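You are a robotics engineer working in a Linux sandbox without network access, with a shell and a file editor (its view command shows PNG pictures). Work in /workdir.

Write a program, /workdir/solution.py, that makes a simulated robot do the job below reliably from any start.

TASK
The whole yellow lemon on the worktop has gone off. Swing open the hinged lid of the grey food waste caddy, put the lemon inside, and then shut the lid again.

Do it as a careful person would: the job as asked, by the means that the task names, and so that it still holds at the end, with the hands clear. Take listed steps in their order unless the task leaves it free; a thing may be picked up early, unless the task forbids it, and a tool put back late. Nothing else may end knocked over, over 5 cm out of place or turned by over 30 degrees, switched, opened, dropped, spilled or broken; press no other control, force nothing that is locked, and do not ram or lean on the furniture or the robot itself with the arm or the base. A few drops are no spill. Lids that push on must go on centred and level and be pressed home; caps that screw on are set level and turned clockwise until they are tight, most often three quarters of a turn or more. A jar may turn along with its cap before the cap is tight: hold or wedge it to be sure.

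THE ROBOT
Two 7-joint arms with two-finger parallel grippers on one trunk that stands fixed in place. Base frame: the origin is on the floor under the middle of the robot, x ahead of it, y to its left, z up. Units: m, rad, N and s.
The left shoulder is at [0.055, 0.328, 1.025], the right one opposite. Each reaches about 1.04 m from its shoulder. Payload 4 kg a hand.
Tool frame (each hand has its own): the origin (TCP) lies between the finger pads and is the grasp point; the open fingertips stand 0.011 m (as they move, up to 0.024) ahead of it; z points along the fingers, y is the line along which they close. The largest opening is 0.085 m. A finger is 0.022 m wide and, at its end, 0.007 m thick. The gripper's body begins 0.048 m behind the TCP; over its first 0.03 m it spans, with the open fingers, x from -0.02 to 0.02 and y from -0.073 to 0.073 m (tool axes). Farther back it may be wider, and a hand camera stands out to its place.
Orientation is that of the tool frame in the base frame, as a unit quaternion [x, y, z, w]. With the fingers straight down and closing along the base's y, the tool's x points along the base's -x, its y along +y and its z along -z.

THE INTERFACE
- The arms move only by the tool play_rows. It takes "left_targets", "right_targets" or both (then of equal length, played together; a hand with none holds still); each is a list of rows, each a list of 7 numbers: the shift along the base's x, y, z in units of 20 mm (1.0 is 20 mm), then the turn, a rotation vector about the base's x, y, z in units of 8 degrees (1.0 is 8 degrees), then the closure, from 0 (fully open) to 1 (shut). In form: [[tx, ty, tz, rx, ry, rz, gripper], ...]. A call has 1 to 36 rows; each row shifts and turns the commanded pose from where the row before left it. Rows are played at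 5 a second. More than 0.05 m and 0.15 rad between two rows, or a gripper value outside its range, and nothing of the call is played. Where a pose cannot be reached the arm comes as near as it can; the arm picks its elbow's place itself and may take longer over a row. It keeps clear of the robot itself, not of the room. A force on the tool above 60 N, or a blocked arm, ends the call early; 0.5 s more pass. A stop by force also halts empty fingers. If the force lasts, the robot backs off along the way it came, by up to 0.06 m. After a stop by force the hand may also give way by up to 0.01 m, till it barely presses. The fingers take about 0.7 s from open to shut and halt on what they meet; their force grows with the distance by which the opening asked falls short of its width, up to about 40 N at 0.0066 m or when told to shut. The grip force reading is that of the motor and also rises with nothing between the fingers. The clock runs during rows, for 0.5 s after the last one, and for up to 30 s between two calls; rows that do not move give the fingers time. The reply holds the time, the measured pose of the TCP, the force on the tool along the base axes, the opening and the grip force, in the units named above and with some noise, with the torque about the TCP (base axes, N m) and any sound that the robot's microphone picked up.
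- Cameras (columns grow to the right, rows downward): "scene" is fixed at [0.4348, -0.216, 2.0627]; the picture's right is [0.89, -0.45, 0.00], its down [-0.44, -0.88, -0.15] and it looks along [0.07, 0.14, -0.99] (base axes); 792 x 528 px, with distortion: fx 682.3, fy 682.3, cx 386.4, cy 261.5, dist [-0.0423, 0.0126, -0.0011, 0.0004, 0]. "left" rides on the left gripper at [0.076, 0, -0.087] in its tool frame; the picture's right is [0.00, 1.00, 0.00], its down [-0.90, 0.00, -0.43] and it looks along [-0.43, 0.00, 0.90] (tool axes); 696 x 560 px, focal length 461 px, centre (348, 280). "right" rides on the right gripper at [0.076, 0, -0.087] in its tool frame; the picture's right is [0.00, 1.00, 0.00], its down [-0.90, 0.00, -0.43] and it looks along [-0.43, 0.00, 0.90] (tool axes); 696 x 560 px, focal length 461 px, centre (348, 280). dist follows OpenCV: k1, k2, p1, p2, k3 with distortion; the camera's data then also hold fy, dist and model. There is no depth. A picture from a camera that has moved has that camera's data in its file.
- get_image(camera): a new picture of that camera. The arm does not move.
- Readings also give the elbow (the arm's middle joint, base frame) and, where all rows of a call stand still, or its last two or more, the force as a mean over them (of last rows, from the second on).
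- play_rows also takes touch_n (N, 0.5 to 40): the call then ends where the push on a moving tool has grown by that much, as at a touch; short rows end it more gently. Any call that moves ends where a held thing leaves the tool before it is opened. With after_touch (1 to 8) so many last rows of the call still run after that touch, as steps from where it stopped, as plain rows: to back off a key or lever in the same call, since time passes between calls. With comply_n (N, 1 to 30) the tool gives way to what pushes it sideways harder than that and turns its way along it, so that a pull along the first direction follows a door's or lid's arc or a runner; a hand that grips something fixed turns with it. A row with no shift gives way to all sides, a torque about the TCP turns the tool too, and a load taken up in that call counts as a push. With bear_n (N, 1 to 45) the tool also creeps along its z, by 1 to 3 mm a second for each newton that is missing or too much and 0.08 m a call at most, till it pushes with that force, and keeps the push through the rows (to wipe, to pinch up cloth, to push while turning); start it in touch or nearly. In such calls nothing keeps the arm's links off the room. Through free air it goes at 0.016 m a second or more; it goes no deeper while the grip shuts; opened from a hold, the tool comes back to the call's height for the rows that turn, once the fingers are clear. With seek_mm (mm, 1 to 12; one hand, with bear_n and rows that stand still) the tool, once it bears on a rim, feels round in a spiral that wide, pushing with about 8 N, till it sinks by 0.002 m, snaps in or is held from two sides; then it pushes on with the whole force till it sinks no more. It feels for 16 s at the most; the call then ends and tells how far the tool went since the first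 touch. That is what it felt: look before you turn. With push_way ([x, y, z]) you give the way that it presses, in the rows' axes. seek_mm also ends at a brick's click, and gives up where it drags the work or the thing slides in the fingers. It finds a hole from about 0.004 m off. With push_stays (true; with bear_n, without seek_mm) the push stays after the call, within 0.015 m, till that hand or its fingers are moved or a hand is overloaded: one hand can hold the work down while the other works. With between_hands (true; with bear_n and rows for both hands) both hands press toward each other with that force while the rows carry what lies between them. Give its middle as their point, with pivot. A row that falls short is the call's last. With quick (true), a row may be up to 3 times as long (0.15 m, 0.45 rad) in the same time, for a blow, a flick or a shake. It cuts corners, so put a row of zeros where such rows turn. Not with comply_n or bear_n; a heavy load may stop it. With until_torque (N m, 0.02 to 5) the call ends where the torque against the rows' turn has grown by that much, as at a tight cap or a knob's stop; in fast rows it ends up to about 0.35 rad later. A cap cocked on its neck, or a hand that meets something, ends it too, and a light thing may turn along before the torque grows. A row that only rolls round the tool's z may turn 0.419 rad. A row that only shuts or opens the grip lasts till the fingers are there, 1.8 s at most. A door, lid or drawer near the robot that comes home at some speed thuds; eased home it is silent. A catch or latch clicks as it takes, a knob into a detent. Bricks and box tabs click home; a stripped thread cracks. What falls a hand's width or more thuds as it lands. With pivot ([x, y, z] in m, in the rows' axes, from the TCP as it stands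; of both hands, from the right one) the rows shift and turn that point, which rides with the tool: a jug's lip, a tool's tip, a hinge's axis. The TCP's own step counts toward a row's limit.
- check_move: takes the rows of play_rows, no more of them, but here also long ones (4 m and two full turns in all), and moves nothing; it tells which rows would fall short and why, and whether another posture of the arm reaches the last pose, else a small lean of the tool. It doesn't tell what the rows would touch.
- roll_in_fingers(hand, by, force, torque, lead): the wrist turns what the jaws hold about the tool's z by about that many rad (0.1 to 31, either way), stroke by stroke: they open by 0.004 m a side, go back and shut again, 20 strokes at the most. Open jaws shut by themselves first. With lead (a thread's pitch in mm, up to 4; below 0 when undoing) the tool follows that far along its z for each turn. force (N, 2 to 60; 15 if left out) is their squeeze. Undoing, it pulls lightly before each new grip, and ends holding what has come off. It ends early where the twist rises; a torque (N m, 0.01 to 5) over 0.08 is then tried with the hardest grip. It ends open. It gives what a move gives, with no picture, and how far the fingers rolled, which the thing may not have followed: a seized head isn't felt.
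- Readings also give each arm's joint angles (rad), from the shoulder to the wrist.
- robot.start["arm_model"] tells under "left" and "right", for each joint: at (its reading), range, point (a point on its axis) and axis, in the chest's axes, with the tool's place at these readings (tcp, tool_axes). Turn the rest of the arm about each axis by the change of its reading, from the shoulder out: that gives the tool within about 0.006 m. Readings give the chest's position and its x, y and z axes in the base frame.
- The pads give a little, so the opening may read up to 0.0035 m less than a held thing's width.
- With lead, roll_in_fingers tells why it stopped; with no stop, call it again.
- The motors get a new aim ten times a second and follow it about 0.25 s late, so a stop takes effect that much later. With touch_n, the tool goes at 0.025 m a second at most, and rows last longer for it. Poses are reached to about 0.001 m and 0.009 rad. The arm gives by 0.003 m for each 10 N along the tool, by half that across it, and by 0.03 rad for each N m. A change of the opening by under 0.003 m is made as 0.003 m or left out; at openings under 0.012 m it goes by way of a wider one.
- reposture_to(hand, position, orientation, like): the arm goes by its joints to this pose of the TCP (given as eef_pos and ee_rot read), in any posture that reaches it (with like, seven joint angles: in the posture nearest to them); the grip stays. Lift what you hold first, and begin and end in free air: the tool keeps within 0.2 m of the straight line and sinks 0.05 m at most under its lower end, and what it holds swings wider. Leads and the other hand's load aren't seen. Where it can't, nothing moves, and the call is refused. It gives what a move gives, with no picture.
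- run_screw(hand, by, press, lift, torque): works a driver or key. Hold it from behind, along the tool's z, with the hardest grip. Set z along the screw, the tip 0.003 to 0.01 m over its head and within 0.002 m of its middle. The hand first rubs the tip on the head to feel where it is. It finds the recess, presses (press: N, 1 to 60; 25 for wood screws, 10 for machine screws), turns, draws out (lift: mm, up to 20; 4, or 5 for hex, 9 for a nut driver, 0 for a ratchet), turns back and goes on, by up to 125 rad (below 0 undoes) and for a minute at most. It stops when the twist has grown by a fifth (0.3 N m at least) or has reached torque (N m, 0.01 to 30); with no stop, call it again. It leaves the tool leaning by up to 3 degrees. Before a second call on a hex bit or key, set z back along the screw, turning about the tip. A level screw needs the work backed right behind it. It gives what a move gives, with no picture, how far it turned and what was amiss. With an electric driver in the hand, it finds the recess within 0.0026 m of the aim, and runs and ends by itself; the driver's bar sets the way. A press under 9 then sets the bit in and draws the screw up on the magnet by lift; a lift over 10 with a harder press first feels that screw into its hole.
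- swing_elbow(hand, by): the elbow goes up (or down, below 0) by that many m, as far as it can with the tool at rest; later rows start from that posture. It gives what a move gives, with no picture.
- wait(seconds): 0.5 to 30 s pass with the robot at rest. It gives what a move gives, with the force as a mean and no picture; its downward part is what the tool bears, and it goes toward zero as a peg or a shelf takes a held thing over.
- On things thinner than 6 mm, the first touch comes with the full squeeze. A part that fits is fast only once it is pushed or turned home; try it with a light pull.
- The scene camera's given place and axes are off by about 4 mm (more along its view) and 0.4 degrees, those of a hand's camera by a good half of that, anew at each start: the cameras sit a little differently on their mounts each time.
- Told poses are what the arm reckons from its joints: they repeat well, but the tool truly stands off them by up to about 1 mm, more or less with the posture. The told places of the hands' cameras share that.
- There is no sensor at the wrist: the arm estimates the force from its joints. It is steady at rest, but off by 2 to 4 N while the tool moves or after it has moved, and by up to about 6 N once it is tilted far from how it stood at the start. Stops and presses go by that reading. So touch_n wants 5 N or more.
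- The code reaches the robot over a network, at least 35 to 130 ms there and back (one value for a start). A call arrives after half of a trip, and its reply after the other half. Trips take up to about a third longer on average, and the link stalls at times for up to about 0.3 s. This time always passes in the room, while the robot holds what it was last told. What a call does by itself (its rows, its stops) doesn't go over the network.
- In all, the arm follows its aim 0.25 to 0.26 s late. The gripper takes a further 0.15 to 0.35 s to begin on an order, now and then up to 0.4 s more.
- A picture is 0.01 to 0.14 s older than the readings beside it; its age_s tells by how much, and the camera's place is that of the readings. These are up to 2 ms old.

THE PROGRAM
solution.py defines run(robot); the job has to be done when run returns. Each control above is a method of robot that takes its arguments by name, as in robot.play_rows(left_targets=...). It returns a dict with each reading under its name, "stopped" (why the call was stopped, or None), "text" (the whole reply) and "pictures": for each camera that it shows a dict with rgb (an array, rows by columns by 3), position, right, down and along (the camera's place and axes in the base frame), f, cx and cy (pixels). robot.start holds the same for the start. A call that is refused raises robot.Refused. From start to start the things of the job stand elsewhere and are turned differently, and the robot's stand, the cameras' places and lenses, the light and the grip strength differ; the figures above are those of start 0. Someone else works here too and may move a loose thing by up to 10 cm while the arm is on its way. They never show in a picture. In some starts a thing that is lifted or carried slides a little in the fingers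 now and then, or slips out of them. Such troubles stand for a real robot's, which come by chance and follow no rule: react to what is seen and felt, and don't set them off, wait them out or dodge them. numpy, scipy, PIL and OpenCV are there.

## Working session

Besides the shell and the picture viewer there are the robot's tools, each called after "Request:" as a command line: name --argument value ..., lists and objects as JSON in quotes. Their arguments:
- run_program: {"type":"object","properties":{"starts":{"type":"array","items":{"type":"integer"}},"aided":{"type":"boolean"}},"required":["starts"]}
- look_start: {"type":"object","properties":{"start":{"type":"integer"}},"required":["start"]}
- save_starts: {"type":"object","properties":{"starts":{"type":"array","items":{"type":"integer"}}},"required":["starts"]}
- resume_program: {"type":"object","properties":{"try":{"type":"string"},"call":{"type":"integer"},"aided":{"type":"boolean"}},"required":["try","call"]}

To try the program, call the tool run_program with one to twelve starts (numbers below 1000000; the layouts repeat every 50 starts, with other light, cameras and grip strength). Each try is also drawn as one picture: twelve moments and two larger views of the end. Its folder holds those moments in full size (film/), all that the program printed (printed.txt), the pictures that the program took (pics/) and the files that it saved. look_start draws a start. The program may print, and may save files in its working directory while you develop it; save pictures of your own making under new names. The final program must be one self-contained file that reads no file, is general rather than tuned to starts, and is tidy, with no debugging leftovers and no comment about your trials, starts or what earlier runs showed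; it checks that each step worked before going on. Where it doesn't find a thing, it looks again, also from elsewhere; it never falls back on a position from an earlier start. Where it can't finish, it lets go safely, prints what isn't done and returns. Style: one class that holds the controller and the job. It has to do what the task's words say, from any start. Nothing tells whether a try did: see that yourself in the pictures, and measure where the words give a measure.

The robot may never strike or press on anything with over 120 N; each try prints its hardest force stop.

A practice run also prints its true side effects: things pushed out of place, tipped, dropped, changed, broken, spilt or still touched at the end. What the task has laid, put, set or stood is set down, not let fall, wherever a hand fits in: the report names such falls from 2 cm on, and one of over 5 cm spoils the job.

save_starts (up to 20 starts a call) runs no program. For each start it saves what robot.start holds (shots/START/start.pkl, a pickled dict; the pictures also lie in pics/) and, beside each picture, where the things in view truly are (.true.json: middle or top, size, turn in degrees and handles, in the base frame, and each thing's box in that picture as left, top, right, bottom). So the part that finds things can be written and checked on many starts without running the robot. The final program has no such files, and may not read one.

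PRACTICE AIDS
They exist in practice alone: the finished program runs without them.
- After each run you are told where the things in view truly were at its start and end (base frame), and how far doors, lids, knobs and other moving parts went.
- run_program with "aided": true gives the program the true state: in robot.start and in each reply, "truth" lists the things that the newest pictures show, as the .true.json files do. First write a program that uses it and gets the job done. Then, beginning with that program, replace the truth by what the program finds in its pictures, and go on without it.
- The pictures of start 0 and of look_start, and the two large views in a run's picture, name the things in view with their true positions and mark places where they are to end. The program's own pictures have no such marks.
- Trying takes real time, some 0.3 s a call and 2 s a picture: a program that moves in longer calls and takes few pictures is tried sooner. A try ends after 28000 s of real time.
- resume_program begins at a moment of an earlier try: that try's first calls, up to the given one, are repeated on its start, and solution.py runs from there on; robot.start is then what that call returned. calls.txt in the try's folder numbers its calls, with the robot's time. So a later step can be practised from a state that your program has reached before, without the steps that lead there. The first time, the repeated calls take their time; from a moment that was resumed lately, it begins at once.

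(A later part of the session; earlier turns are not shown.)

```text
196.5 back_off 0.0692 [-0.7, -1.2, -0.2] [-1.258, 0.113, -1.164, 1.665, 0.108, 1.164, 1.161]
203.5 at right [ 0.383 -0.462  1.259] elbow off 0.003 -> 0.003 [-1.36  0.01 -1.03  1.19  0.09  1.74  1.46]
203.5 survey 0.0052 score 0.45 true [ 0.403 -0.495] lid -0 xy err [ 1. -0.] tab err(u,s,n) [ 1.6 -0.5  0.6]
203.5 swing True
Done: the lemon lies in the caddy and the lid is shut.
209.8 at right [ 0.138 -0.677  1.176] elbow off 0.006 -> 0.006 [-1.74  0.01 -0.39  1.44 -0.    1.55  0.  ]
END 209.8 cpu 20

start 10: the program ran to its end; ended at 179 s after 63 calls; force stops 0; side effects: none; picture: runs/016_start10/film.png
truly, at the start (base frame, m): food waste caddy lid middle [0.616, -0.091, 1.096], turned to -0.0 degrees (shut 0.0, open 108.0); lemon middle [0.553, 0.35, 0.928]; food waste caddy middle [0.618, -0.091, 0.995], turned -127.0 degrees; food waste caddy handle middle [0.692, -0.148, 1.054], turned to -94.0 degrees (shut -94.0, open 94.0)
truly, at the end (base frame, m): food waste caddy lid middle [0.616, -0.091, 1.096], turned to -0.0 degrees (shut 0.0, open 108.0); lemon middle [0.647, -0.098, 0.933]; food waste caddy middle [0.618, -0.091, 0.995], turned -127.0 degrees
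truly, parts that move: food waste caddy lid turns from 0 (shut) to 108 (open) degrees: -0 at the start, -0 to 108 on the way, -0 at the end; food waste caddy handle turns from -94 (shut) to 94 (open) degrees: -94 at the start, -94 to -94 on the way, -94 at the end; pause button slides from 3 (shut) to 0 (open) mm: -0 at the start, -0 to -0 on the way, -0 at the end; spray head slides from 0 (shut) to 150 (open) mm: -0 at the start, -0 to -0 on the way, -0 at the end; tap spout turns from -29 (shut) to 75 (open) degrees: -29.3 at the start, -29.3 to -29.3 on the way, -29.3 at the end; spray rocker turns from 12 (shut) to 0 (open) degrees: 0 at the start, 0 to 0 on the way, 0 at the end
7 -0.091] lid 108 xy err [-0.  1.] tab err(u,s,n) [-0.5 -0.7  0.2]
 62.7 swing True
 73.2 at right [ 0.139 -0.676  1.177] elbow off 0.012 -> 0.012 [-0.47 -0.04  0.86  1.48  0.03  1.55 -0.02]
 73.2 inside False [0.553, 0.35, 0.928]
 73.2 lemon (array([0.554, 0.351, 0.929]), -1.42) [0.553, 0.35, 0.928] 
 81.3 at left [0.554 0.352 1.043] elbow off 0.045 -> 0.045 [-0.25  0.48 -0.34  1.28  0.16  1.41  1.34]
 81.3 lemon (array([0.554, 0.348, 0.929]), -1.41) [0.553, 0.35, 0.928] 
 83.4 at left [0.553 0.347 0.991] elbow off 0.047 -> 0.047 [-0.24  0.51 -0.34  1.4   0.17  1.27  1.31]
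 83.4 lemon (array([0.554, 0.347, 0.929]), -1.41) [0.553, 0.35, 0.928] 
 88.8 grip left 0.0000 0.0524 21.8 [-1.4, 0.6, 2.3]
 90.5 PICK left True 0.0521
 96.2 at left [ 0.558 -0.138  1.161] elbow off 0.039 -> 0.039 [ 0.63  0.66 -0.37  0.66  0.27  1.42  0.64]
 96.2 survey 0.0014 score 0.48 true [ 0.617 -0.091] lid 108 xy err [-0. -1.] tab err(u,s,n) [ 0.5 -0.7  0.2]
110.2 grip left 0.0720 0.0718 0.0 [2.1, 0.6, 0.5]
110.2 set_down [ 0.646 -0.092  0.955] [ 0.645 -0.093  0.938] tilt 15
116.5 inside True [0.645, -0.098, 0.933]
116.5 PUT left True [0.645, -0.098, 0.933] true [ 0.617 -0.091] lid 108 xy err [-0. -1.] tab err(u,s,n) [ 0.5 -0.7  0.2]
116.5 SWING 0.6 right [0.009 0.    1.   ] [ -90. -115. -145. -175.]
127.3 at left [0.138 0.677 1.177] elbow off 0.006 -> 0.006 [-0.94 -0.01  0.42  1.46 -0.    1.56  0.01]
138.7 at right [0.463 0.001 1.307] elbow off 0.012 -> 0.012 [ 1.11  0.48 -0.07  0.72  0.92  1.88  1.71]
138.7 survey 0.0021 score 0.53 true [ 0.617 -0.091] lid 108 xy err [ 1. -2.] tab err(u,s,n) [-0.2  0.6  1.7]
142.2 at right [ 0.672 -0.136  1.33 ] elbow off 0.002 -> 0.002 [0.79 0.56 0.07 0.78 1.1  1.49 1.84]
142.2 confirm True score 0.40 true [ 0.617 -0.091] lid 108 xy err [ 1. -2.] tab err(u,s,n) [-0.1  0.1  1.7]
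144.2 confirm True score 0.39 true [ 0.617 -0.091] lid 108 xy err [ 1. -2.] tab err(u,s,n) [-0.2  0.3  1.6]
150.3 grip right 0.0640 0.0699 22.3 [2.0, 1.0, 1.7]
161.4   ## heard: thud
161.4 back_off 0.0699 [1.2, -0.6, 1.9] [1.248, 0.813, 0.166, 1.497, 1.34, 1.646, 0.833]
168.5 at right [0.474 0.021 1.27 ] elbow off 0.009 -> 0.009 [ 1.15  0.51 -0.03  0.84  0.95  1.8   1.58]
168.5 survey 0.0034 score 0.52 true [ 0.618 -0.091] lid -0 xy err [-2.  1.] tab err(u,s,n) [ 3.6 -0.6 -0.9]
168.5 swing True
Done: the lemon lies in the caddy and the lid is shut.
178.8 at right [ 0.137 -0.677  1.177] elbow off 0.012 -> 0.012 [-0.46 -0.03  0.87  1.47  0.03  1.55 -0.02]
END 178.8 cpu 10

start 14: the program ran to its end; ended at 179 s after 111 calls; force stops 0; side effects: none; picture: runs/016_start14/film.png
truly, at the start (base frame, m): food waste caddy lid middle [0.557, -0.277, 1.095], turned to -0.0 degrees (shut 0.0, open 108.0); lemon middle [0.528, 0.035, 0.928]; food waste caddy middle [0.557, -0.276, 0.994], turned -1.0 degrees; food waste caddy handle middle [0.558, -0.182, 1.053], turned to -94.0 degrees (shut -94.0, open 94.0)
truly, at the end (base frame, m): food waste caddy lid middle [0.561, -0.144, 1.179], turned to 108.0 degrees (shut 0.0, open 108.0); lemon middle [0.528, 0.035, 0.928]; food waste caddy middle [0.572, -0.274, 0.994], turned 5.0 degrees; food waste caddy handle middle [0.564, -0.181, 1.053], turned to -94.0 degrees (shut -94.0, open 94.0)
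truly, parts that move: food waste caddy lid turns from 0 (shut) to 108 (open) degrees: -0 at the start, -0 to 108 on the way, 108 at the end; food waste caddy handle turns from -94 (shut) to 94 (open) degrees: -94 at the start, -94 to -94 on the way, -94 at the end; pause button slides from 3 (shut) to 0 (open) mm: -0 at the start, -0 to -0 on the way, -0 at the end; spray head slides from 0 (shut) to 150 (open) mm: -0 at the start, -0 to -0 on the way, -0 at the end; spray rocker turns from 12 (shut) to 0 (open) degrees: 0 at the start, 0 to 0 on the way, 0 at the end
.009 m and 0.105 rad)'), ("right joints allow a turn about the tool's z of", [6.109, 0.0]), ('hardest press of base, trunk or arm so far', '65 N'), ('stops so far', 2)] [0.4, 0.0, -0.5] [-34.003   4.362  31.2  ] 0.789 [0.246, 1.183, -2.089, 1.077, 1.553, 2.04, 3.063]
173.3   !! right None [('right hand out of reach, approached as far as the arm can', 'row 1'), ('hardest press of base, trunk or arm so far', '65 N'), ('stops so far', 2)] [0.5, -0.1, -0.6] [-0.1  0.1  0.1] 0.003 [0.246, 1.183, -2.089, 1.077, 1.553, 2.04, 3.063]
173.3 at right [0.501 0.043 1.073] elbow off 0.303 -> 0.303 [ 0.25  1.18 -2.09  1.08  1.55  2.04  3.06]
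173.3 PICK right False 0.0852
174.1   !! right None [('right hand out of reach, approached as far as the arm can', 'row 1 (row 1: joint 6, 7 at its end (1 is at the shoulder); short by 0.022 m and 0.07 rad)'), ("right joints allow a turn about the tool's z of", [6.109, 0.0]), ('hardest press of base, trunk or arm so far', '65 N'), ('stops so far', 2)] [-1.3, 1.1, -1.5] [ -43.923  357.327 -300.763] 0.918 [0.246, 1.189, -2.108, 1.077, 1.564, 2.047, 3.063]
175.0   !! right None [('right hand out of reach, approached as far as the arm can', 'row 1'), ('hardest press of base, trunk or arm so far', '65 N'), ('stops so far', 2)] [-1.4, 1.1, -1.4] [0.  0.1 0.2] 0.000 [0.246, 1.189, -2.108, 1.077, 1.564, 2.047, 3.063]
175.0 at right [0.501 0.043 1.076] elbow off 0.305 -> 0.305 [ 0.25  1.19 -2.11  1.08  1.56  2.05  3.06]
175.0 find_caddy [ 0.575 -0.271  0.9    4.796 -0.001  0.001] 108 true [ 0.572 -0.274] lid 108 xy err [3. 3.] tab err(u,s,n) [0.3 4.6 3.4]
Not done: put the lemon inside, shut the lid (the lemon can't be brought into the caddy).
178.4   !! right None [('right hand out of reach, approached as far as the arm can', 'row 1 (row 1: joint 6, 7 at its end (1 is at the shoulder); short by 0.023 m and 0.07 rad)'), ("right joints allow a turn about the tool's z of", [6.109, 0.0]), ('hardest press of base, trunk or arm so far', '65 N'), ('stops so far', 2)] [-0.4, -0.3, -2.0] [ -78.303  368.488 -244.29 ] 0.884 [0.246, 1.183, -2.107, 1.082, 1.564, 2.046, 3.061]
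179.3   !! right None [('right hand out of reach, approached as far as the arm can', 'row 1'), ('hardest press of base, trunk or arm so far', '65 N'), ('stops so far', 2)] [-0.6, 0.0, -2.1] [-0.3  0.2  0.1] 0.000 [0.246, 1.183, -2.107, 1.082, 1.564, 2.046, 3.061]
179.3 at right [0.501 0.043 1.078] elbow off 0.305 -> 0.305 [ 0.25  1.18 -2.11  1.08  1.56  2.05  3.06]
END 179.3 cpu 33

start 16: the program ran to its end; ended at 159 s after 59 calls; force stops 0; side effects: none; picture: runs/016_start16/film.png
truly, at the start (base frame, m): food waste caddy lid middle [0.655, -0.069, 1.095], turned to -0.0 degrees (shut 0.0, open 108.0); lemon middle [0.683, 0.112, 0.928]; food waste caddy middle [0.654, -0.069, 0.994], turned 98.0 degrees; food waste caddy handle middle [0.561, -0.083, 1.053], turned to -94.0 degrees (shut -94.0, open 94.0)
truly, at the end (base frame, m): food waste caddy lid middle [0.645, -0.086, 1.095], turned to -0.0 degrees (shut 0.0, open 108.0); lemon middle [0.659, -0.098, 0.932]; food waste caddy middle [0.644, -0.086, 0.994], turned 92.0 degrees
truly, parts that move: food waste caddy lid turns from 0 (shut) to 108 (open) degrees: -0 at the start, -0 to 108 on the way, -0 at the end; food waste caddy handle turns from -94 (shut) to 94 (open) degrees: -94 at the start, -94 to -94 on the way, -94 at the end; spray rocker turns from 12 (shut) to 0 (open) degrees: 0 at the start, 0 to 0 on the way, 0 at the end; pause button slides from 3 (shut) to 0 (open) mm: -0 at the start, -0 to -0 on the way, -0 at the end; spray head slides from 0 (shut) to 150 (open) mm: -0 at the start, -0 to -0 on the way, -0 at the end; tap spout turns from -29 (shut) to 75 (open) degrees: -29.3 at the start, -29.3 to -29.3 on the way, -29.3 at the end
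(array([0.684, 0.113, 0.929]), -0.4) [0.683, 0.112, 0.928] 
 78.4 at left [0.687 0.132 0.989] elbow off 0.026 -> 0.026 [ 0.21  0.86 -0.2   0.73  0.09  1.48  0.03]
 78.4 lemon (array([0.686, 0.113, 0.929]), 2.75) [0.683, 0.112, 0.928] 
 84.7 grip left 0.0000 0.0524 21.0 [0.3, 1.8, 4.4]
 86.5 PICK left True 0.0524
 94.6 at left [ 0.637 -0.078  1.16 ] elbow off 0.065 -> 0.028 [ 0.39  0.69 -0.24  0.66 -0.14  1.33  1.51]
 94.6 survey 0.0017 score 0.59 true [ 0.654 -0.074] lid 108 xy err [2. 1.] tab err(u,s,n) [-1.9  0.7  0.4]
106.6   .. left None [("left joints allow a turn about the tool's z of", [1.396, -5.061])] [-0.8, -0.6, 2.5] [-0.74   1.702  2.784] 0.004 [0.387, 0.979, -0.26, 0.726, -0.07, 1.19, 1.738]
108.4 grip left 0.0720 0.0724 0.0 [-0.3, -1.1, 1.1]
108.4 set_down [ 0.672 -0.08   0.955] [ 0.672 -0.081  0.937] tilt 22
114.4 inside True [0.669, -0.085, 0.932]
114.4 PUT left True [0.669, -0.085, 0.932] true [ 0.654 -0.074] lid 108 xy err [2. 1.] tab err(u,s,n) [-1.9  0.7  0.4]
114.4 SWING 1.3 right [-0.009  0.244  1.   ] [ 25.   5. -20. -50.]
125.0 at left [0.138 0.677 1.178] elbow off 0.008 -> 0.008 [-0.74 -0.02  0.6   1.47  0.01  1.55 -0.  ]
132.1 at right [ 0.416 -0.127  1.34 ] elbow off 0.048 -> 0.048 [ 0.38 -0.38 -0.16  1.68  0.13  0.82 -0.36]
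132.1 survey 0.0021 score 0.57 true [ 0.654 -0.074] lid 108 xy err [-0.  1.] tab err(u,s,n) [-0.5  1.5  0.1]
133.8 at right [ 0.424 -0.123  1.338] elbow off 0.043 -> 0.043 [ 0.39 -0.36 -0.15  1.68  0.12  0.8  -0.35]
133.8 confirm True score 0.58 true [ 0.654 -0.074] lid 108 xy err [-0.  1.] tab err(u,s,n) [-0.3  0.8  0.3]
135.7 confirm True score 0.57 true [ 0.654 -0.074] lid 108 xy err [0. 0.] tab err(u,s,n) [-0.4  0.6  0.3]
141.8 grip right 0.0619 0.07 22.3 [-1.2, 0.2, 3.2]
145.9   !! right stopped in row 18 (right hand): the held thing left the tool; the commanded pose is now the measured one [("right joints allow a turn about the tool's z of", [3.142, -3.84])] [3.0, 0.8, 0.2] [-93.037 -10.507 131.994] 0.357 [0.307, 0.25, -0.103, 1.241, -0.007, 0.764, -0.168]
145.9 back_off 0.0604 [3.0, 0.8, 0.2] [0.307, 0.25, -0.103, 1.241, -0.007, 0.764, -0.168]
149.3   ## heard: thud
150.7 swing False
158.8 at right [ 0.138 -0.677  1.177] elbow off 0.008 -> 0.008 [-0.65 -0.02  0.69  1.47  0.02  1.55 -0.01]
158.8 find_caddy [ 0.633 -0.089  0.9    0.038 -0.001  0.   ] 0 true [ 0.644 -0.086] lid -0 xy err [-11.  -3.] tab err(u,s,n) [-10.2  -2.1   0. ]
Done: the lemon lies in the caddy and the lid is shut.
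END 158.8 cpu 11

start 18: the program ran to its end; ended at 197 s after 71 calls; force stops 0; side effects: none; picture: runs/016_start18/film.png
truly, at the start (base frame, m): food waste caddy lid middle [0.609, -0.198, 1.095], turned to -0.0 degrees (shut 0.0, open 108.0); lemon middle [0.714, 0.091, 0.928]; food waste caddy middle [0.609, -0.197, 0.994], turned 15.0 degrees; food waste caddy handle middle [0.584, -0.107, 1.053], turned to -94.0 degrees (shut -94.0, open 94.0)
truly, at the end (base frame, m): food waste caddy lid middle [0.611, -0.259, 1.095], turned to -0.0 degrees (shut 0.0, open 108.0); lemon middle [0.595, -0.272, 0.932]
truly, parts that move: food waste caddy lid turns from 0 (shut) to 108 (open) degrees: -0 at the start, -0 to 108 on the way, -0 at the end; food waste caddy handle turns from -94 (shut) to 94 (open) degrees: -94 at the start, -94 to -94 on the way, -94 at the end; spray rocker turns from 12 (shut) to 0 (open) degrees: 0 at the start, 0 to 0 on the way, 0 at the end; spray head slides from 0 (shut) to 150 (open) mm: -0 at the start, -0 to -0 on the way, -0 at the end; pause button slides from 3 (shut) to 0 (open) mm: -0 at the start, -0 to -0 on the way, -0 at the end; strainer knob slides from 0 (shut) to 4 (open) mm: 0 at the start, 0 to 0 on the way, 0 at the end; tap spout turns from -29 (shut) to 75 (open) degrees: -29.3 at the start, -29.3 to -29.3 on the way, -29.3 at the end; tap temperature collar turns from 0 (shut) to 80 (open) degrees: 0 at the start, 0 to 0 on the way, 0 at the end
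7  1.253] elbow off 0.012 -> 0.012 [ 1.2   0.73  0.15  0.88  1.2   1.87 -1.81]
 86.9 survey 0.0025 score 0.48 true [ 0.615 -0.259] lid 108 xy err [0. 1.] tab err(u,s,n) [-0.1  0.1  0.5]
 86.9 swing True
 98.1 at right [ 0.14  -0.677  1.177] elbow off 0.008 -> 0.008 [-0.58 -0.02  0.74  1.47  0.03  1.55 -0.02]
 98.1 inside False [0.714, 0.091, 0.928]
 98.1 lemon (array([0.703, 0.102, 0.929]), -1.88) [0.714, 0.091, 0.928] 
112.4 at right [0.67  0.08  1.036] elbow off 0.002 -> 0.002 [0.61 0.83 0.02 0.7  0.02 1.25 0.46]
112.4 lemon (array([0.714, 0.093, 0.929]), -1.87) [0.714, 0.091, 0.928] 
114.9 at right [0.691 0.084 0.989] elbow off 0.002 -> 0.002 [0.64 0.88 0.05 0.76 0.06 1.12 0.4 ]
114.9 lemon (array([0.714, 0.094, 0.929]), -1.88) [0.714, 0.091, 0.928] 
121.6 grip right 0.0000 0.0508 40.3 [1.3, -0.9, 2.9]
123.4 PICK right True 0.0504
134.1 at right [ 0.541 -0.25   1.16 ] elbow off 0.002 -> 0.002 [ 0.2   0.42  0.07  0.96 -0.03  1.74  0.69]
134.1 survey 0.0024 score 0.53 true [ 0.615 -0.259] lid 108 xy err [-0. -1.] tab err(u,s,n) [-1.3 -1.5 -0.4]
147.8 grip right 0.0720 0.0716 0.1 [-0.8, -0.6, -0.3]
147.8 set_down [ 0.611 -0.265  0.954] [ 0.611 -0.266  0.938] tilt 1
154.1 inside True [0.599, -0.272, 0.932]
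154.1 PUT right True [0.599, -0.272, 0.932] true [ 0.615 -0.259] lid 108 xy err [-0. -1.] tab err(u,s,n) [-1.3 -1.5 -0.4]
154.1 SWING 0.7 right [-0.009  0.244  1.   ] [ 10.   0. -10. -20.]
160.6 at right [ 0.521 -0.009  1.248] elbow off 0.052 -> 0.052 [ 1.32  0.78  0.52  0.83  0.96  1.78 -1.72]
160.6 survey 0.0052 score 0.43 true [ 0.615 -0.259] lid 108 xy err [-4.  2.] tab err(u,s,n) [0.9 0.2 1.1]
163.1 at right [ 0.535 -0.021  1.292] elbow off 0.058 -> 0.058 [ 1.26  0.92  0.62  0.69  1.1   1.86 -1.52]
163.1 confirm True score 0.46 true [ 0.615 -0.259] lid 108 xy err [-2.  2.] tab err(u,s,n) [0.4 0.1 0.6]
165.8 confirm True score 0.41 true [ 0.615 -0.259] lid 108 xy err [-2.  2.] tab err(u,s,n) [ 0.3 -0.1  0.6]
172.3 grip right 0.0619 0.07 41.7 [-1.9, -3.2, -1.8]
183.5 back_off 0.0696 [0.5, 0.3, -0.6] [0.192, 0.44, 0.319, 1.176, -0.04, 1.257, -1.243]
190.8 at right [ 0.568 -0.272  1.253] elbow off 0.015 -> 0.015 [ 0.26  0.36  0.28  0.78 -0.13  1.76 -1.36]
190.8 survey 0.0042 score 0.58 true [ 0.611 -0.258] lid -0 xy err [-1.  1.] tab err(u,s,n) [-0.8  0.3  0.8]
190.8 swing True
Done: the lemon lies in the caddy and the lid is shut.
197.4 at right [ 0.138 -0.677  1.177] elbow off 0.009 -> 0.009 [-0.66 -0.02  0.69  1.47  0.01  1.55  0.  ]
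END 197.4 cpu 13

start 23: the program ran to its end; ended at 165 s after 60 calls; force stops 0; side effects: none; picture: runs/016_start23/film.png
truly, at the start (base frame, m): food waste caddy lid middle [0.709, -0.222, 1.095], turned to -0.0 degrees (shut 0.0, open 108.0); lemon middle [0.737, 0.393, 0.928]; food waste caddy middle [0.71, -0.222, 0.994], turned -65.0 degrees
truly, at the end (base frame, m): food waste caddy lid middle [0.714, -0.218, 1.095], turned to -0.0 degrees (shut 0.0, open 108.0); lemon middle [0.765, -0.246, 0.932]; food waste caddy middle [0.715, -0.218, 0.994], turned -64.0 degrees
truly, parts that move: food waste caddy lid turns from 0 (shut) to 108 (open) degrees: -0 at the start, -0 to 108 on the way, -0 at the end; food waste caddy handle turns from -94 (shut) to 94 (open) degrees: -94 at the start, -94 to -94 on the way, -94 at the end; pause button slides from 3 (shut) to 0 (open) mm: -0 at the start, -0 to -0 on the way, -0 at the end; spray rocker turns from 12 (shut) to 0 (open) degrees: 0 at the start, 0 to 0 on the way, 0 at the end; spray head slides from 0 (shut) to 150 (open) mm: -0 at the start, -0 to -0 on the way, -0 at the end; tap spout turns from -29 (shut) to 75 (open) degrees: -29.3 at the start, -29.3 to -29.3 on the way, -29.3 at the end; strainer knob slides from 0 (shut) to 4 (open) mm: 0 at the start, 0 to 0 on the way, 0 at the end
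rray([0.738, 0.395, 0.929]), -2.37) [0.737, 0.393, 0.928] 
 73.9 at left [0.732 0.388 0.992] elbow off 0.051 -> 0.051 [-0.17  0.91 -0.44  0.68  0.46  1.5  -0.88]
 73.9 lemon (array([0.739, 0.396, 0.929]), -2.38) [0.737, 0.393, 0.928] 
 79.8 grip left 0.0000 0.0528 20.3 [-0.1, -1.4, 0.5]
 81.6 PICK left True 0.0524
 89.7 at left [ 0.732 -0.187  1.159] elbow off 0.075 -> 0.052 [ 0.5   0.79 -0.44  0.76  0.47  0.74 -0.56]
 89.7 survey 0.0008 score 0.55 true [ 0.715 -0.219] lid 108 xy err [-0.  0.] tab err(u,s,n) [-0.8  0.6  0. ]
101.9   .. left None [("left joints allow a turn about the tool's z of", [3.316, -2.793])] [-0.3, 0.0, 3.2] [2.829 0.502 2.55 ] 0.003 [0.689, 1.269, -0.377, 0.227, 0.485, 1.002, -0.328]
103.6   .. left None [("left joints allow a turn about the tool's z of", [3.316, -2.793]), ('the left wrist leant on something, up to 5 N', '')] [0.1, 0.0, 0.3] [2.529 0.702 2.25 ] 0.006 [0.686, 1.257, -0.375, 0.257, 0.487, 0.983, -0.34]
103.6 grip left 0.0720 0.0716 0.1 [0.1, 0.0, 0.3]
103.6 set_down [ 0.75  -0.252  0.954] [ 0.75  -0.253  0.94 ] tilt 39
109.8 inside True [0.762, -0.252, 0.932]
109.8 PUT left True [0.762, -0.252, 0.932] true [ 0.715 -0.218] lid 108 xy err [-0. -1.] tab err(u,s,n) [-0.9  1.5 -0.4]
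109.8 SWING 1.0 right [ 0.009  0.    -1.   ] [ -50.  -90. -130. -170.]
123.4 at left [0.137 0.677 1.177] elbow off 0.005 -> 0.005 [-1.12 -0.    0.23  1.45  0.    1.56  0.  ]
130.2 at right [ 0.59  -0.265  1.418] elbow off 0.008 -> 0.008 [-0.09  0.2  -0.03  0.69 -0.32  1.51  0.36]
130.2 survey 0.0017 score 0.55 true [ 0.715 -0.218] lid 108 xy err [-0.  1.] tab err(u,s,n) [-0.5  1.2  0.3]
133.8 at right [ 0.782 -0.186  1.338] elbow off 0.015 -> 0.015 [-0.    0.42 -0.11  0.91 -0.4   0.81  0.49]
133.8 confirm True score 0.47 true [ 0.715 -0.218] lid 108 xy err [-1.  0.] tab err(u,s,n) [-0.4  1.  -0.3]
135.9 confirm True score 0.42 true [ 0.715 -0.218] lid 108 xy err [-1.  0.] tab err(u,s,n) [-0.5  1.  -0.3]
142.0 grip right 0.0640 0.07 21.3 [-2.8, 0.8, 4.4]
153.0 back_off 0.07 [-4.3, -0.4, 1.6] [-0.333, 0.159, -0.257, 1.848, -0.841, 0.504, 1.164]
159.0 at right [ 0.567 -0.29   1.178] elbow off 0.005 -> 0.005 [-0.42 -0.02 -0.18  1.83 -0.83  0.74  1.14]
159.0 survey 0.0032 score 0.51 true [ 0.715 -0.218] lid -0 xy err [1. 2.] tab err(u,s,n) [-1.9 -0.7  1.7]
159.0 swing True
Done: the lemon lies in the caddy and the lid is shut.
165.4 at right [ 0.138 -0.677  1.178] elbow off 0.006 -> 0.006 [-0.94 -0.01  0.42  1.46 -0.    1.56  0.01]
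END 165.4 cpu 11

start 26: the program ran to its end; ended at 164 s after 61 calls; force stops 0; side effects: none; picture: runs/016_start26/film.png
truly, at the start (base frame, m): food waste caddy lid middle [0.691, -0.221, 1.096], turned to -0.0 degrees (shut 0.0, open 108.0); lemon middle [0.592, 0.04, 0.928]; food waste caddy middle [0.691, -0.221, 0.995], turned 94.0 degrees; food waste caddy handle middle [0.597, -0.227, 1.053], turned to -94.0 degrees (shut -94.0, open 94.0)
truly, at the end (base frame, m): food waste caddy lid middle [0.689, -0.22, 1.096], turned to -0.0 degrees (shut 0.0, open 108.0); lemon middle [0.706, -0.27, 0.933]; food waste caddy middle [0.689, -0.22, 0.995], turned 93.0 degrees
truly, parts that move: food waste caddy lid turns from 0 (shut) to 108 (open) degrees: -0 at the start, -0 to 108 on the way, -0 at the end; food waste caddy handle turns from -94 (shut) to 94 (open) degrees: -94 at the start, -94 to -94 on the way, -94 at the end; tap lever turns from 0 (shut) to 24 (open) degrees: 0 at the start, 0 to 0 on the way, 0 at the end
  0.02  1.55 -0.01]
 64.0 inside False [0.592, 0.04, 0.928]
 64.0 lemon (array([0.591, 0.043, 0.929]), -1.71) [0.592, 0.04, 0.928] 
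 75.8 at left [0.591 0.043 1.042] elbow off 0.093 -> 0.037 [ 0.39  0.78 -0.31  0.74  0.22  1.65  1.12]
 75.8 lemon (array([0.591, 0.039, 0.929]), -1.7) [0.592, 0.04, 0.928] 
 77.3 at left [0.592 0.04  0.992] elbow off 0.043 -> 0.043 [ 0.38  0.79 -0.3   0.88  0.22  1.5   1.09]
 77.3 lemon (array([0.591, 0.039, 0.929]), -1.7) [0.592, 0.04, 0.928] 
 83.7 grip left 0.0000 0.0507 31.5 [-1.0, 1.6, 3.4]
 85.5 PICK left True 0.0507
 90.7 at left [ 0.713 -0.21   1.161] elbow off 0.030 -> 0.030 [ 0.55  0.78 -0.23  0.73 -0.01  0.74  0.2 ]
 90.7 survey 0.0019 score 0.54 true [ 0.691 -0.22 ] lid 108 xy err [ 0. -1.] tab err(u,s,n) [ 0.5  0.9 -5.9]
102.4   .. left None [("left joints allow a turn about the tool's z of", [2.967, -3.491])] [2.0, -2.6, 2.5] [ 1.311 -2.073  3.289] 0.009 [0.62, 1.145, -0.241, 0.459, -0.017, 0.96, 0.258]
104.2 grip left 0.0720 0.072 0.0 [1.0, -1.1, 0.0]
104.2 set_down [ 0.696 -0.259  0.956] [ 0.696 -0.259  0.941] tilt 36
110.4 inside True [0.707, -0.271, 0.933]
110.4 PUT left True [0.707, -0.271, 0.933] true [ 0.69 -0.22] lid 108 xy err [ 1. -1.] tab err(u,s,n) [ 0.5  0.9 -5.9]
110.4 SWING 1.2 right [-0.009  0.     1.   ] [ 27.5   0.  -30.  -60. ]
123.0 at left [0.138 0.677 1.177] elbow off 0.007 -> 0.007 [-0.87 -0.02  0.48  1.46  0.    1.55  0.  ]
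129.0 at right [ 0.452 -0.23   1.364] elbow off 0.049 -> 0.049 [-0.04 -0.25 -0.32  1.35  0.13  1.22 -0.26]
129.0 survey 0.0018 score 0.52 true [ 0.69 -0.22] lid 108 xy err [2. 0.] tab err(u,s,n) [-0.  -0.1 -1.8]
130.7 at right [ 0.453 -0.234  1.356] elbow off 0.050 -> 0.050 [-0.03 -0.26 -0.29  1.39  0.11  1.17 -0.23]
130.7 confirm True score 0.53 true [ 0.69 -0.22] lid 108 xy err [ 2. -0.] tab err(u,s,n) [-0.2  0.7 -1.8]
132.9 confirm True score 0.56 true [ 0.69 -0.22] lid 108 xy err [ 2. -0.] tab err(u,s,n) [-0.1  0.7 -1.8]
138.4 grip right 0.0640 0.0699 20.7 [-0.9, 2.2, 0.1]
149.6 back_off 0.0699 [0.0, 1.5, 0.3] [0.087, 0.747, -0.281, 0.688, 0.302, 1.232, -0.225]
156.8 at right [ 0.618 -0.224  1.248] elbow off 0.033 -> 0.033 [ 0.04  0.38 -0.35  0.84  0.24  1.52 -0.25]
156.8 survey 0.0039 score 0.47 true [ 0.689 -0.22 ] lid -0 xy err [-1.  0.] tab err(u,s,n) [ 0.9  0.1 -1.8]
156.8 swing True
Done: the lemon lies in the caddy and the lid is shut.
164.2 at right [ 0.138 -0.677  1.178] elbow off 0.006 -> 0.006 [-1.01 -0.    0.35  1.45 -0.    1.56  0.  ]
END 164.2 cpu 10

start 27: the program ran to its end; ended at 232 s after 94 calls; force stops 0; side effects: none; picture: runs/016_start27/film.png
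truly, at the start (base frame, m): food waste caddy lid middle [0.648, -0.355, 1.095], turned to -0.0 degrees (shut 0.0, open 108.0); lemon middle [0.706, 0.12, 0.928]; food waste caddy middle [0.648, -0.356, 0.994], turned 173.0 degrees; food waste caddy handle middle [0.637, -0.449, 1.053], turned to -94.0 degrees (shut -94.0, open 94.0)
truly, at the end (base frame, m): food waste caddy lid middle [0.647, -0.359, 1.095], turned to -0.0 degrees (shut 0.0, open 108.0); lemon middle [0.625, -0.342, 0.932]; food waste caddy middle [0.647, -0.36, 0.994], turned 173.0 degrees
truly, parts that move: food waste caddy lid turns from 0 (shut) to 108 (open) degrees: -0 at the start, -0 to 108 on the way, -0 at the end; food waste caddy handle turns from -94 (shut) to 94 (open) degrees: -94 at the start, -94 to -94 on the way, -94 at the end; spray rocker turns from 12 (shut) to 0 (open) degrees: 0 at the start, 0 to 0 on the way, 0 at the end; spray head slides from 0 (shut) to 150 (open) mm: -0 at the start, -0 to -0 on the way, -0 at the end; strainer knob slides from 0 (shut) to 4 (open) mm: 0 at the start, 0 to 0 on the way, 0 at the end
off 0.021 -> 0.021 [-1.06  0.57 -0.18  0.67 -0.96  1.83 -1.46]
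133.6 survey 0.0040 score 0.48 true [ 0.651 -0.359] lid 108 xy err [0. 3.] tab err(u,s,n) [-2.9 -1.2  0.2]
133.6 swing True
138.7 at right [ 0.138 -0.676  1.178] elbow off 0.006 -> 0.006 [-1.28 -0.    0.08  1.45  0.    1.55  0.  ]
138.7 inside False [0.706, 0.12, 0.928]
138.7 lemon (array([0.7  , 0.127, 0.929]), 2.33) [0.706, 0.12, 0.928] 
152.0 at right [0.631 0.149 1.015] elbow off 0.043 -> 0.043 [ 0.86  0.98 -0.35  0.68  1.02  1.4  -1.7 ]
152.0 lemon (array([0.703, 0.123, 0.929]), -0.82) [0.706, 0.12, 0.928] 
153.5 at right [0.665 0.135 0.978] elbow off 0.048 -> 0.048 [ 0.79  1.04 -0.39  0.65  1.04  1.36 -1.68]
153.5 lemon (array([0.703, 0.123, 0.929]), -0.81) [0.706, 0.12, 0.928] 
159.5 grip right 0.0000 0.0537 22.9 [-2.1, 0.7, 3.1]
161.3 PICK right True 0.0537
167.0 at right [ 0.579 -0.336  1.158] elbow off 0.075 -> 0.075 [-0.31  0.56 -0.71  0.84  0.39  1.79 -0.9 ]
167.0 survey 0.0023 score 0.54 true [ 0.651 -0.359] lid 108 xy err [-1.  2.] tab err(u,s,n) [-0.8 -0.9 -2.3]
180.3 grip right 0.0720 0.0717 0.1 [0.3, -1.0, 1.5]
180.3 set_down [ 0.641 -0.355  0.956] [ 0.641 -0.354  0.942] tilt 2
186.6 inside True [0.629, -0.34, 0.932]
186.6 PUT right True [0.629, -0.34, 0.932] true [ 0.651 -0.359] lid 108 xy err [-1.  2.] tab err(u,s,n) [-0.8 -0.9 -2.3]
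186.6 SWING 0.7 right [-0.009 -0.244  1.   ] [10.   0.  -2.5 -7.5]
195.3 at right [ 0.573 -0.612  1.237] elbow off 0.164 -> 0.042 [-1.12  0.86 -0.35  0.72 -1.08  1.84  1.68]
195.3 survey 0.0032 score 0.43 true [ 0.651 -0.359] lid 108 xy err [-2. -0.] tab err(u,s,n) [ 0.2 -1.2 -0.7]
198.1 at right [ 0.601 -0.603  1.272] elbow off 0.059 -> 0.059 [-1.08  1.07 -0.52  0.65 -1.31  1.86  1.52]
198.1 confirm True score 0.46 true [ 0.651 -0.359] lid 108 xy err [-2. -1.] tab err(u,s,n) [ 0.5 -0.9 -0.7]
199.9 confirm True score 0.38 true [ 0.651 -0.359] lid 108 xy err [-2. -1.] tab err(u,s,n) [ 0.5 -0.9 -0.8]
205.7 grip right 0.0619 0.0697 23.8 [-2.8, -0.6, -2.1]
218.2 back_off 0.0697 [-0.2, -0.7, 0.5] [0.033, 0.511, -0.051, 1.049, -0.106, 1.309, 1.389]
225.2 at right [ 0.586 -0.348  1.261] elbow off 0.007 -> 0.007 [-0.04  0.39 -0.01  0.71  0.01  1.76  1.51]
225.2 survey 0.0036 score 0.52 true [ 0.647 -0.36 ] lid -0 xy err [-0. -0.] tab err(u,s,n) [ 0.5 -0.   1.3]
225.2 swing True
Done: the lemon lies in the caddy and the lid is shut.
232.4 at right [ 0.137 -0.676  1.176] elbow off 0.010 -> 0.010 [-0.72 -0.03  0.62  1.47  0.01  1.54 -0.  ]
END 232.4 cpu 19

start 28: the program ran to its end; ended at 158 s after 59 calls; force stops 0; side effects: none; picture: runs/016_start28/film.png
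truly, at the start (base frame, m): food waste caddy lid middle [0.667, -0.286, 1.095], turned to -0.0 degrees (shut 0.0, open 108.0); lemon middle [0.64, 0.354, 0.928]; food waste caddy middle [0.666, -0.286, 0.994], turned 116.0 degrees; food waste caddy handle middle [0.582, -0.327, 1.053], turned to -94.0 degrees (shut -94.0, open 94.0)
truly, at the end (base frame, m): food waste caddy lid middle [0.663, -0.286, 1.095], turned to -0.0 degrees (shut 0.0, open 108.0); lemon middle [0.668, -0.299, 0.932]; food waste caddy middle [0.662, -0.286, 0.994], turned 116.0 degrees
truly, parts that move: food waste caddy lid turns from 0 (shut) to 108 (open) degrees: -0 at the start, -0 to 108 on the way, -0 at the end; food waste caddy handle turns from -94 (shut) to 94 (open) degrees: -94 at the start, -94 to -94 on the way, -94 at the end; spray head slides from 0 (shut) to 150 (open) mm: -0 at the start, -0 to -0 on the way, -0 at the end; spray rocker turns from 12 (shut) to 0 (open) degrees: 0 at the start, 0 to 0 on the way, 0 at the end; pause button slides from 3 (shut) to 0 (open) mm: -0 at the start, -0 to -0 on the way, -0 at the end; toaster browning dial turns from 0 (shut) to 250 (open) degrees: 100 at the start, 100 to 100 on the way, 100 at the end; strainer knob slides from 0 (shut) to 4 (open) mm: 0 at the start, 0 to 0 on the way, 0 at the end
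4, 0.354, 0.928] 
 80.2 at right [0.624 0.277 1.01 ] elbow off 0.084 -> 0.041 [ 0.56  0.92 -0.29  0.84 -0.28  0.75  0.88]
 80.2 lemon (array([0.639, 0.351, 0.929]), -1.5) [0.64, 0.354, 0.928] 
 81.7 at right [0.628 0.31  0.974] elbow off 0.038 -> 0.038 [ 0.61  1.04 -0.29  0.72 -0.27  0.76  0.89]
 81.7 lemon (array([0.639, 0.351, 0.929]), -1.5) [0.64, 0.354, 0.928] 
 87.4 grip right 0.0000 0.0524 30.5 [-1.9, -1.0, 3.3]
 89.2 PICK right True 0.0521
 96.8 at right [ 0.658 -0.289  1.159] elbow off 0.065 -> 0.065 [ 0.59  0.7   0.75  0.72  0.03  1.65 -1.72]
 96.8 survey 0.0027 score 0.58 true [ 0.663 -0.287] lid 108 xy err [1. 1.] tab err(u,s,n) [-0.  -0.7  1. ]
108.7   .. right None [("right joints allow a turn about the tool's z of", [1.745, -5.411])] [-0.2, 0.7, 7.0] [0.433 1.853 2.336] 0.002 [0.625, 0.846, 0.73, 1.187, -0.052, 1.133, -1.819]
111.1   .. right None [("right joints allow a turn about the tool's z of", [1.745, -5.411])] [1.5, 0.9, 0.5] [0.133 1.753 3.136] 0.006 [0.627, 0.845, 0.73, 1.187, -0.051, 1.134, -1.819]
111.1 grip right 0.0720 0.0724 0.0 [1.5, 0.9, 0.5]
111.1 set_down [ 0.673 -0.302  0.952] [ 0.673 -0.302  0.94 ] tilt 28
117.2 inside True [0.669, -0.299, 0.932]
117.2 PUT right True [0.669, -0.299, 0.932] true [ 0.663 -0.287] lid 108 xy err [1. 1.] tab err(u,s,n) [-0.  -0.7  1. ]
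117.2 SWING 0.8 right [-0.009  0.     1.   ] [ 22.5  -2.5 -32.5 -62.5]
122.7 at right [ 0.451 -0.393  1.368] elbow off 0.029 -> 0.029 [-0.06 -0.1   0.53  1.2  -0.62  1.58  0.9 ]
122.7 survey 0.0013 score 0.56 true [ 0.663 -0.287] lid 108 xy err [-1.  1.] tab err(u,s,n) [-0.3  0.7  0.6]
124.5 at right [ 0.457 -0.388  1.36 ] elbow off 0.027 -> 0.027 [-0.05 -0.1   0.52  1.22 -0.62  1.55  0.91]
124.5 confirm True score 0.57 true [ 0.663 -0.287] lid 108 xy err [-1.  1.] tab err(u,s,n) [-0.4  0.9  0.5]
126.5 confirm True score 0.56 true [ 0.663 -0.287] lid 108 xy err [-0.  1.] tab err(u,s,n) [-0.4  1.3  0.5]
132.9 grip right 0.0640 0.0699 22.1 [0.4, 1.4, 3.3]
144.1   ## heard: thud
144.1 back_off 0.0699 [1.5, 1.2, 1.0] [0.188, 0.728, 0.384, 0.682, -0.45, 1.415, 0.511]
151.6 at right [ 0.61  -0.31   1.255] elbow off 0.027 -> 0.027 [ 0.14  0.42  0.43  0.72 -0.38  1.73  0.57]
151.6 survey 0.0013 score 0.50 true [ 0.662 -0.286] lid -0 xy err [-0.  0.] tab err(u,s,n) [0.2 0.7 0.1]
151.6 swing True
Done: the lemon lies in the caddy and the lid is shut.
158.3 at right [ 0.137 -0.677  1.177] elbow off 0.013 -> 0.013 [-0.41 -0.03  0.92  1.47  0.03  1.55 -0.01]
END 158.3 cpu 10

start 29: the program ran to its end; ended at 168 s after 61 calls; force stops 0; side effects: none; picture: runs/016_start29/film.png
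truly, at the start (base frame, m): food waste caddy lid middle [0.664, -0.31, 1.095], turned to -0.0 degrees (shut 0.0, open 108.0); lemon middle [0.582, 0.191, 0.928]; food waste caddy middle [0.665, -0.31, 0.994], turned -112.0 degrees; food waste caddy handle middle [0.752, -0.346, 1.053], turned to -94.0 degrees (shut -94.0, open 94.0)
truly, at the end (base frame, m): food waste caddy lid middle [0.673, -0.314, 1.095], turned to -0.0 degrees (shut 0.0, open 108.0); lemon middle [0.671, -0.319, 0.932]; food waste caddy middle [0.674, -0.314, 0.994], turned -113.0 degrees
truly, parts that move: food waste caddy lid turns from 0 (shut) to 108 (open) degrees: -0 at the start, -0 to 108 on the way, -0 at the end; food waste caddy handle turns from -94 (shut) to 94 (open) degrees: -94 at the start, -94 to -94 on the way, -94 at the end
 -0.08 -0.57  1.48  0.68  1.19  2.06]
 62.1 survey 0.0042 score 0.52 true [ 0.673 -0.314] lid 108 xy err [ 0. -1.] tab err(u,s,n) [ 0.2  0.6 -0.7]
 62.1 swing True
 72.4 at right [ 0.138 -0.677  1.177] elbow off 0.008 -> 0.008 [-0.91 -0.02  0.44  1.47  0.    1.54  0.  ]
 72.4 inside False [0.582, 0.191, 0.928]
 72.4 lemon (array([0.573, 0.186, 0.929]), -3.02) [0.582, 0.191, 0.928] 
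 85.0 at right [0.538 0.179 1.035] elbow off 0.028 -> 0.028 [ 0.84  0.83 -0.22  0.7   0.41  1.39 -0.88]
 85.0 lemon (array([0.582, 0.19 , 0.929]), 0.09) [0.582, 0.191, 0.928] 
 86.7 at right [0.56  0.187 0.988] elbow off 0.028 -> 0.028 [ 0.84  0.89 -0.2   0.74  0.43  1.29 -0.92]
 86.7 lemon (array([0.582, 0.19 , 0.929]), -3.05) [0.582, 0.191, 0.928] 
 93.1 grip right 0.0000 0.0518 24.9 [0.6, 2.5, 4.4]
 94.9 PICK right True 0.0518
101.1 at right [ 0.646 -0.303  1.16 ] elbow off 0.037 -> 0.037 [-0.06  0.61 -0.35  0.69  0.26  1.7   0.32]
101.1 survey 0.0011 score 0.49 true [ 0.673 -0.314] lid 108 xy err [1. 0.] tab err(u,s,n) [-0.4  0.9  1.1]
114.8 grip right 0.0720 0.072 0.1 [0.4, -1.2, 0.8]
114.8 set_down [ 0.677 -0.315  0.956] [ 0.677 -0.315  0.939] tilt 5
120.8 inside True [0.671, -0.319, 0.932]
120.8 PUT right True [0.671, -0.319, 0.932] true [ 0.673 -0.314] lid 108 xy err [1. 0.] tab err(u,s,n) [-0.4  0.9  1.1]
120.8 SWING 0.9 right [0.009 0.    1.   ] [ -72.5 -112.5 -152.5 -187.5]
126.5 at right [ 0.505 -0.242  1.301] elbow off 0.020 -> 0.020 [-0.03 -0.08 -0.58  1.47  0.65  1.2   2.1 ]
126.5 survey 0.0020 score 0.51 true [ 0.673 -0.314] lid 108 xy err [ 2. -1.] tab err(u,s,n) [ 0.8 -0.4  0.1]
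130.3 at right [ 0.73  -0.339  1.31 ] elbow off 0.047 -> 0.047 [-0.11  0.28 -0.5   1.54  1.66  0.8   1.45]
130.3 confirm True score 0.45 true [ 0.673 -0.314] lid 108 xy err [-1. -0.] tab err(u,s,n) [-0.5 -0.3 -0.4]
132.2 confirm True score 0.45 true [ 0.673 -0.314] lid 108 xy err [ 0. -1.] tab err(u,s,n) [ 0.8 -0.2 -0.1]
137.9 grip right 0.0640 0.0698 18.1 [1.8, 2.1, 1.7]
149.1 back_off 0.0698 [-0.9, 2.0, 0.4] [0.101, 0.258, -0.621, 2.178, 1.775, 1.133, 0.817]
150.8   ## heard: thud
157.1 at right [ 0.528 -0.251  1.268] elbow off 0.004 -> 0.004 [-0.02  0.   -0.57  1.45  0.68  1.22  2.1 ]
157.1 survey 0.0030 score 0.47 true [ 0.674 -0.314] lid -0 xy err [ 2. -2.] tab err(u,s,n) [-2.9  0.6  1.4]
157.1 swing True
Done: the lemon lies in the caddy and the lid is shut.
167.9 at right [ 0.138 -0.677  1.178] elbow off 0.007 -> 0.007 [-0.92 -0.01  0.43  1.46  0.    1.55  0.  ]
END 167.9 cpu 10
```

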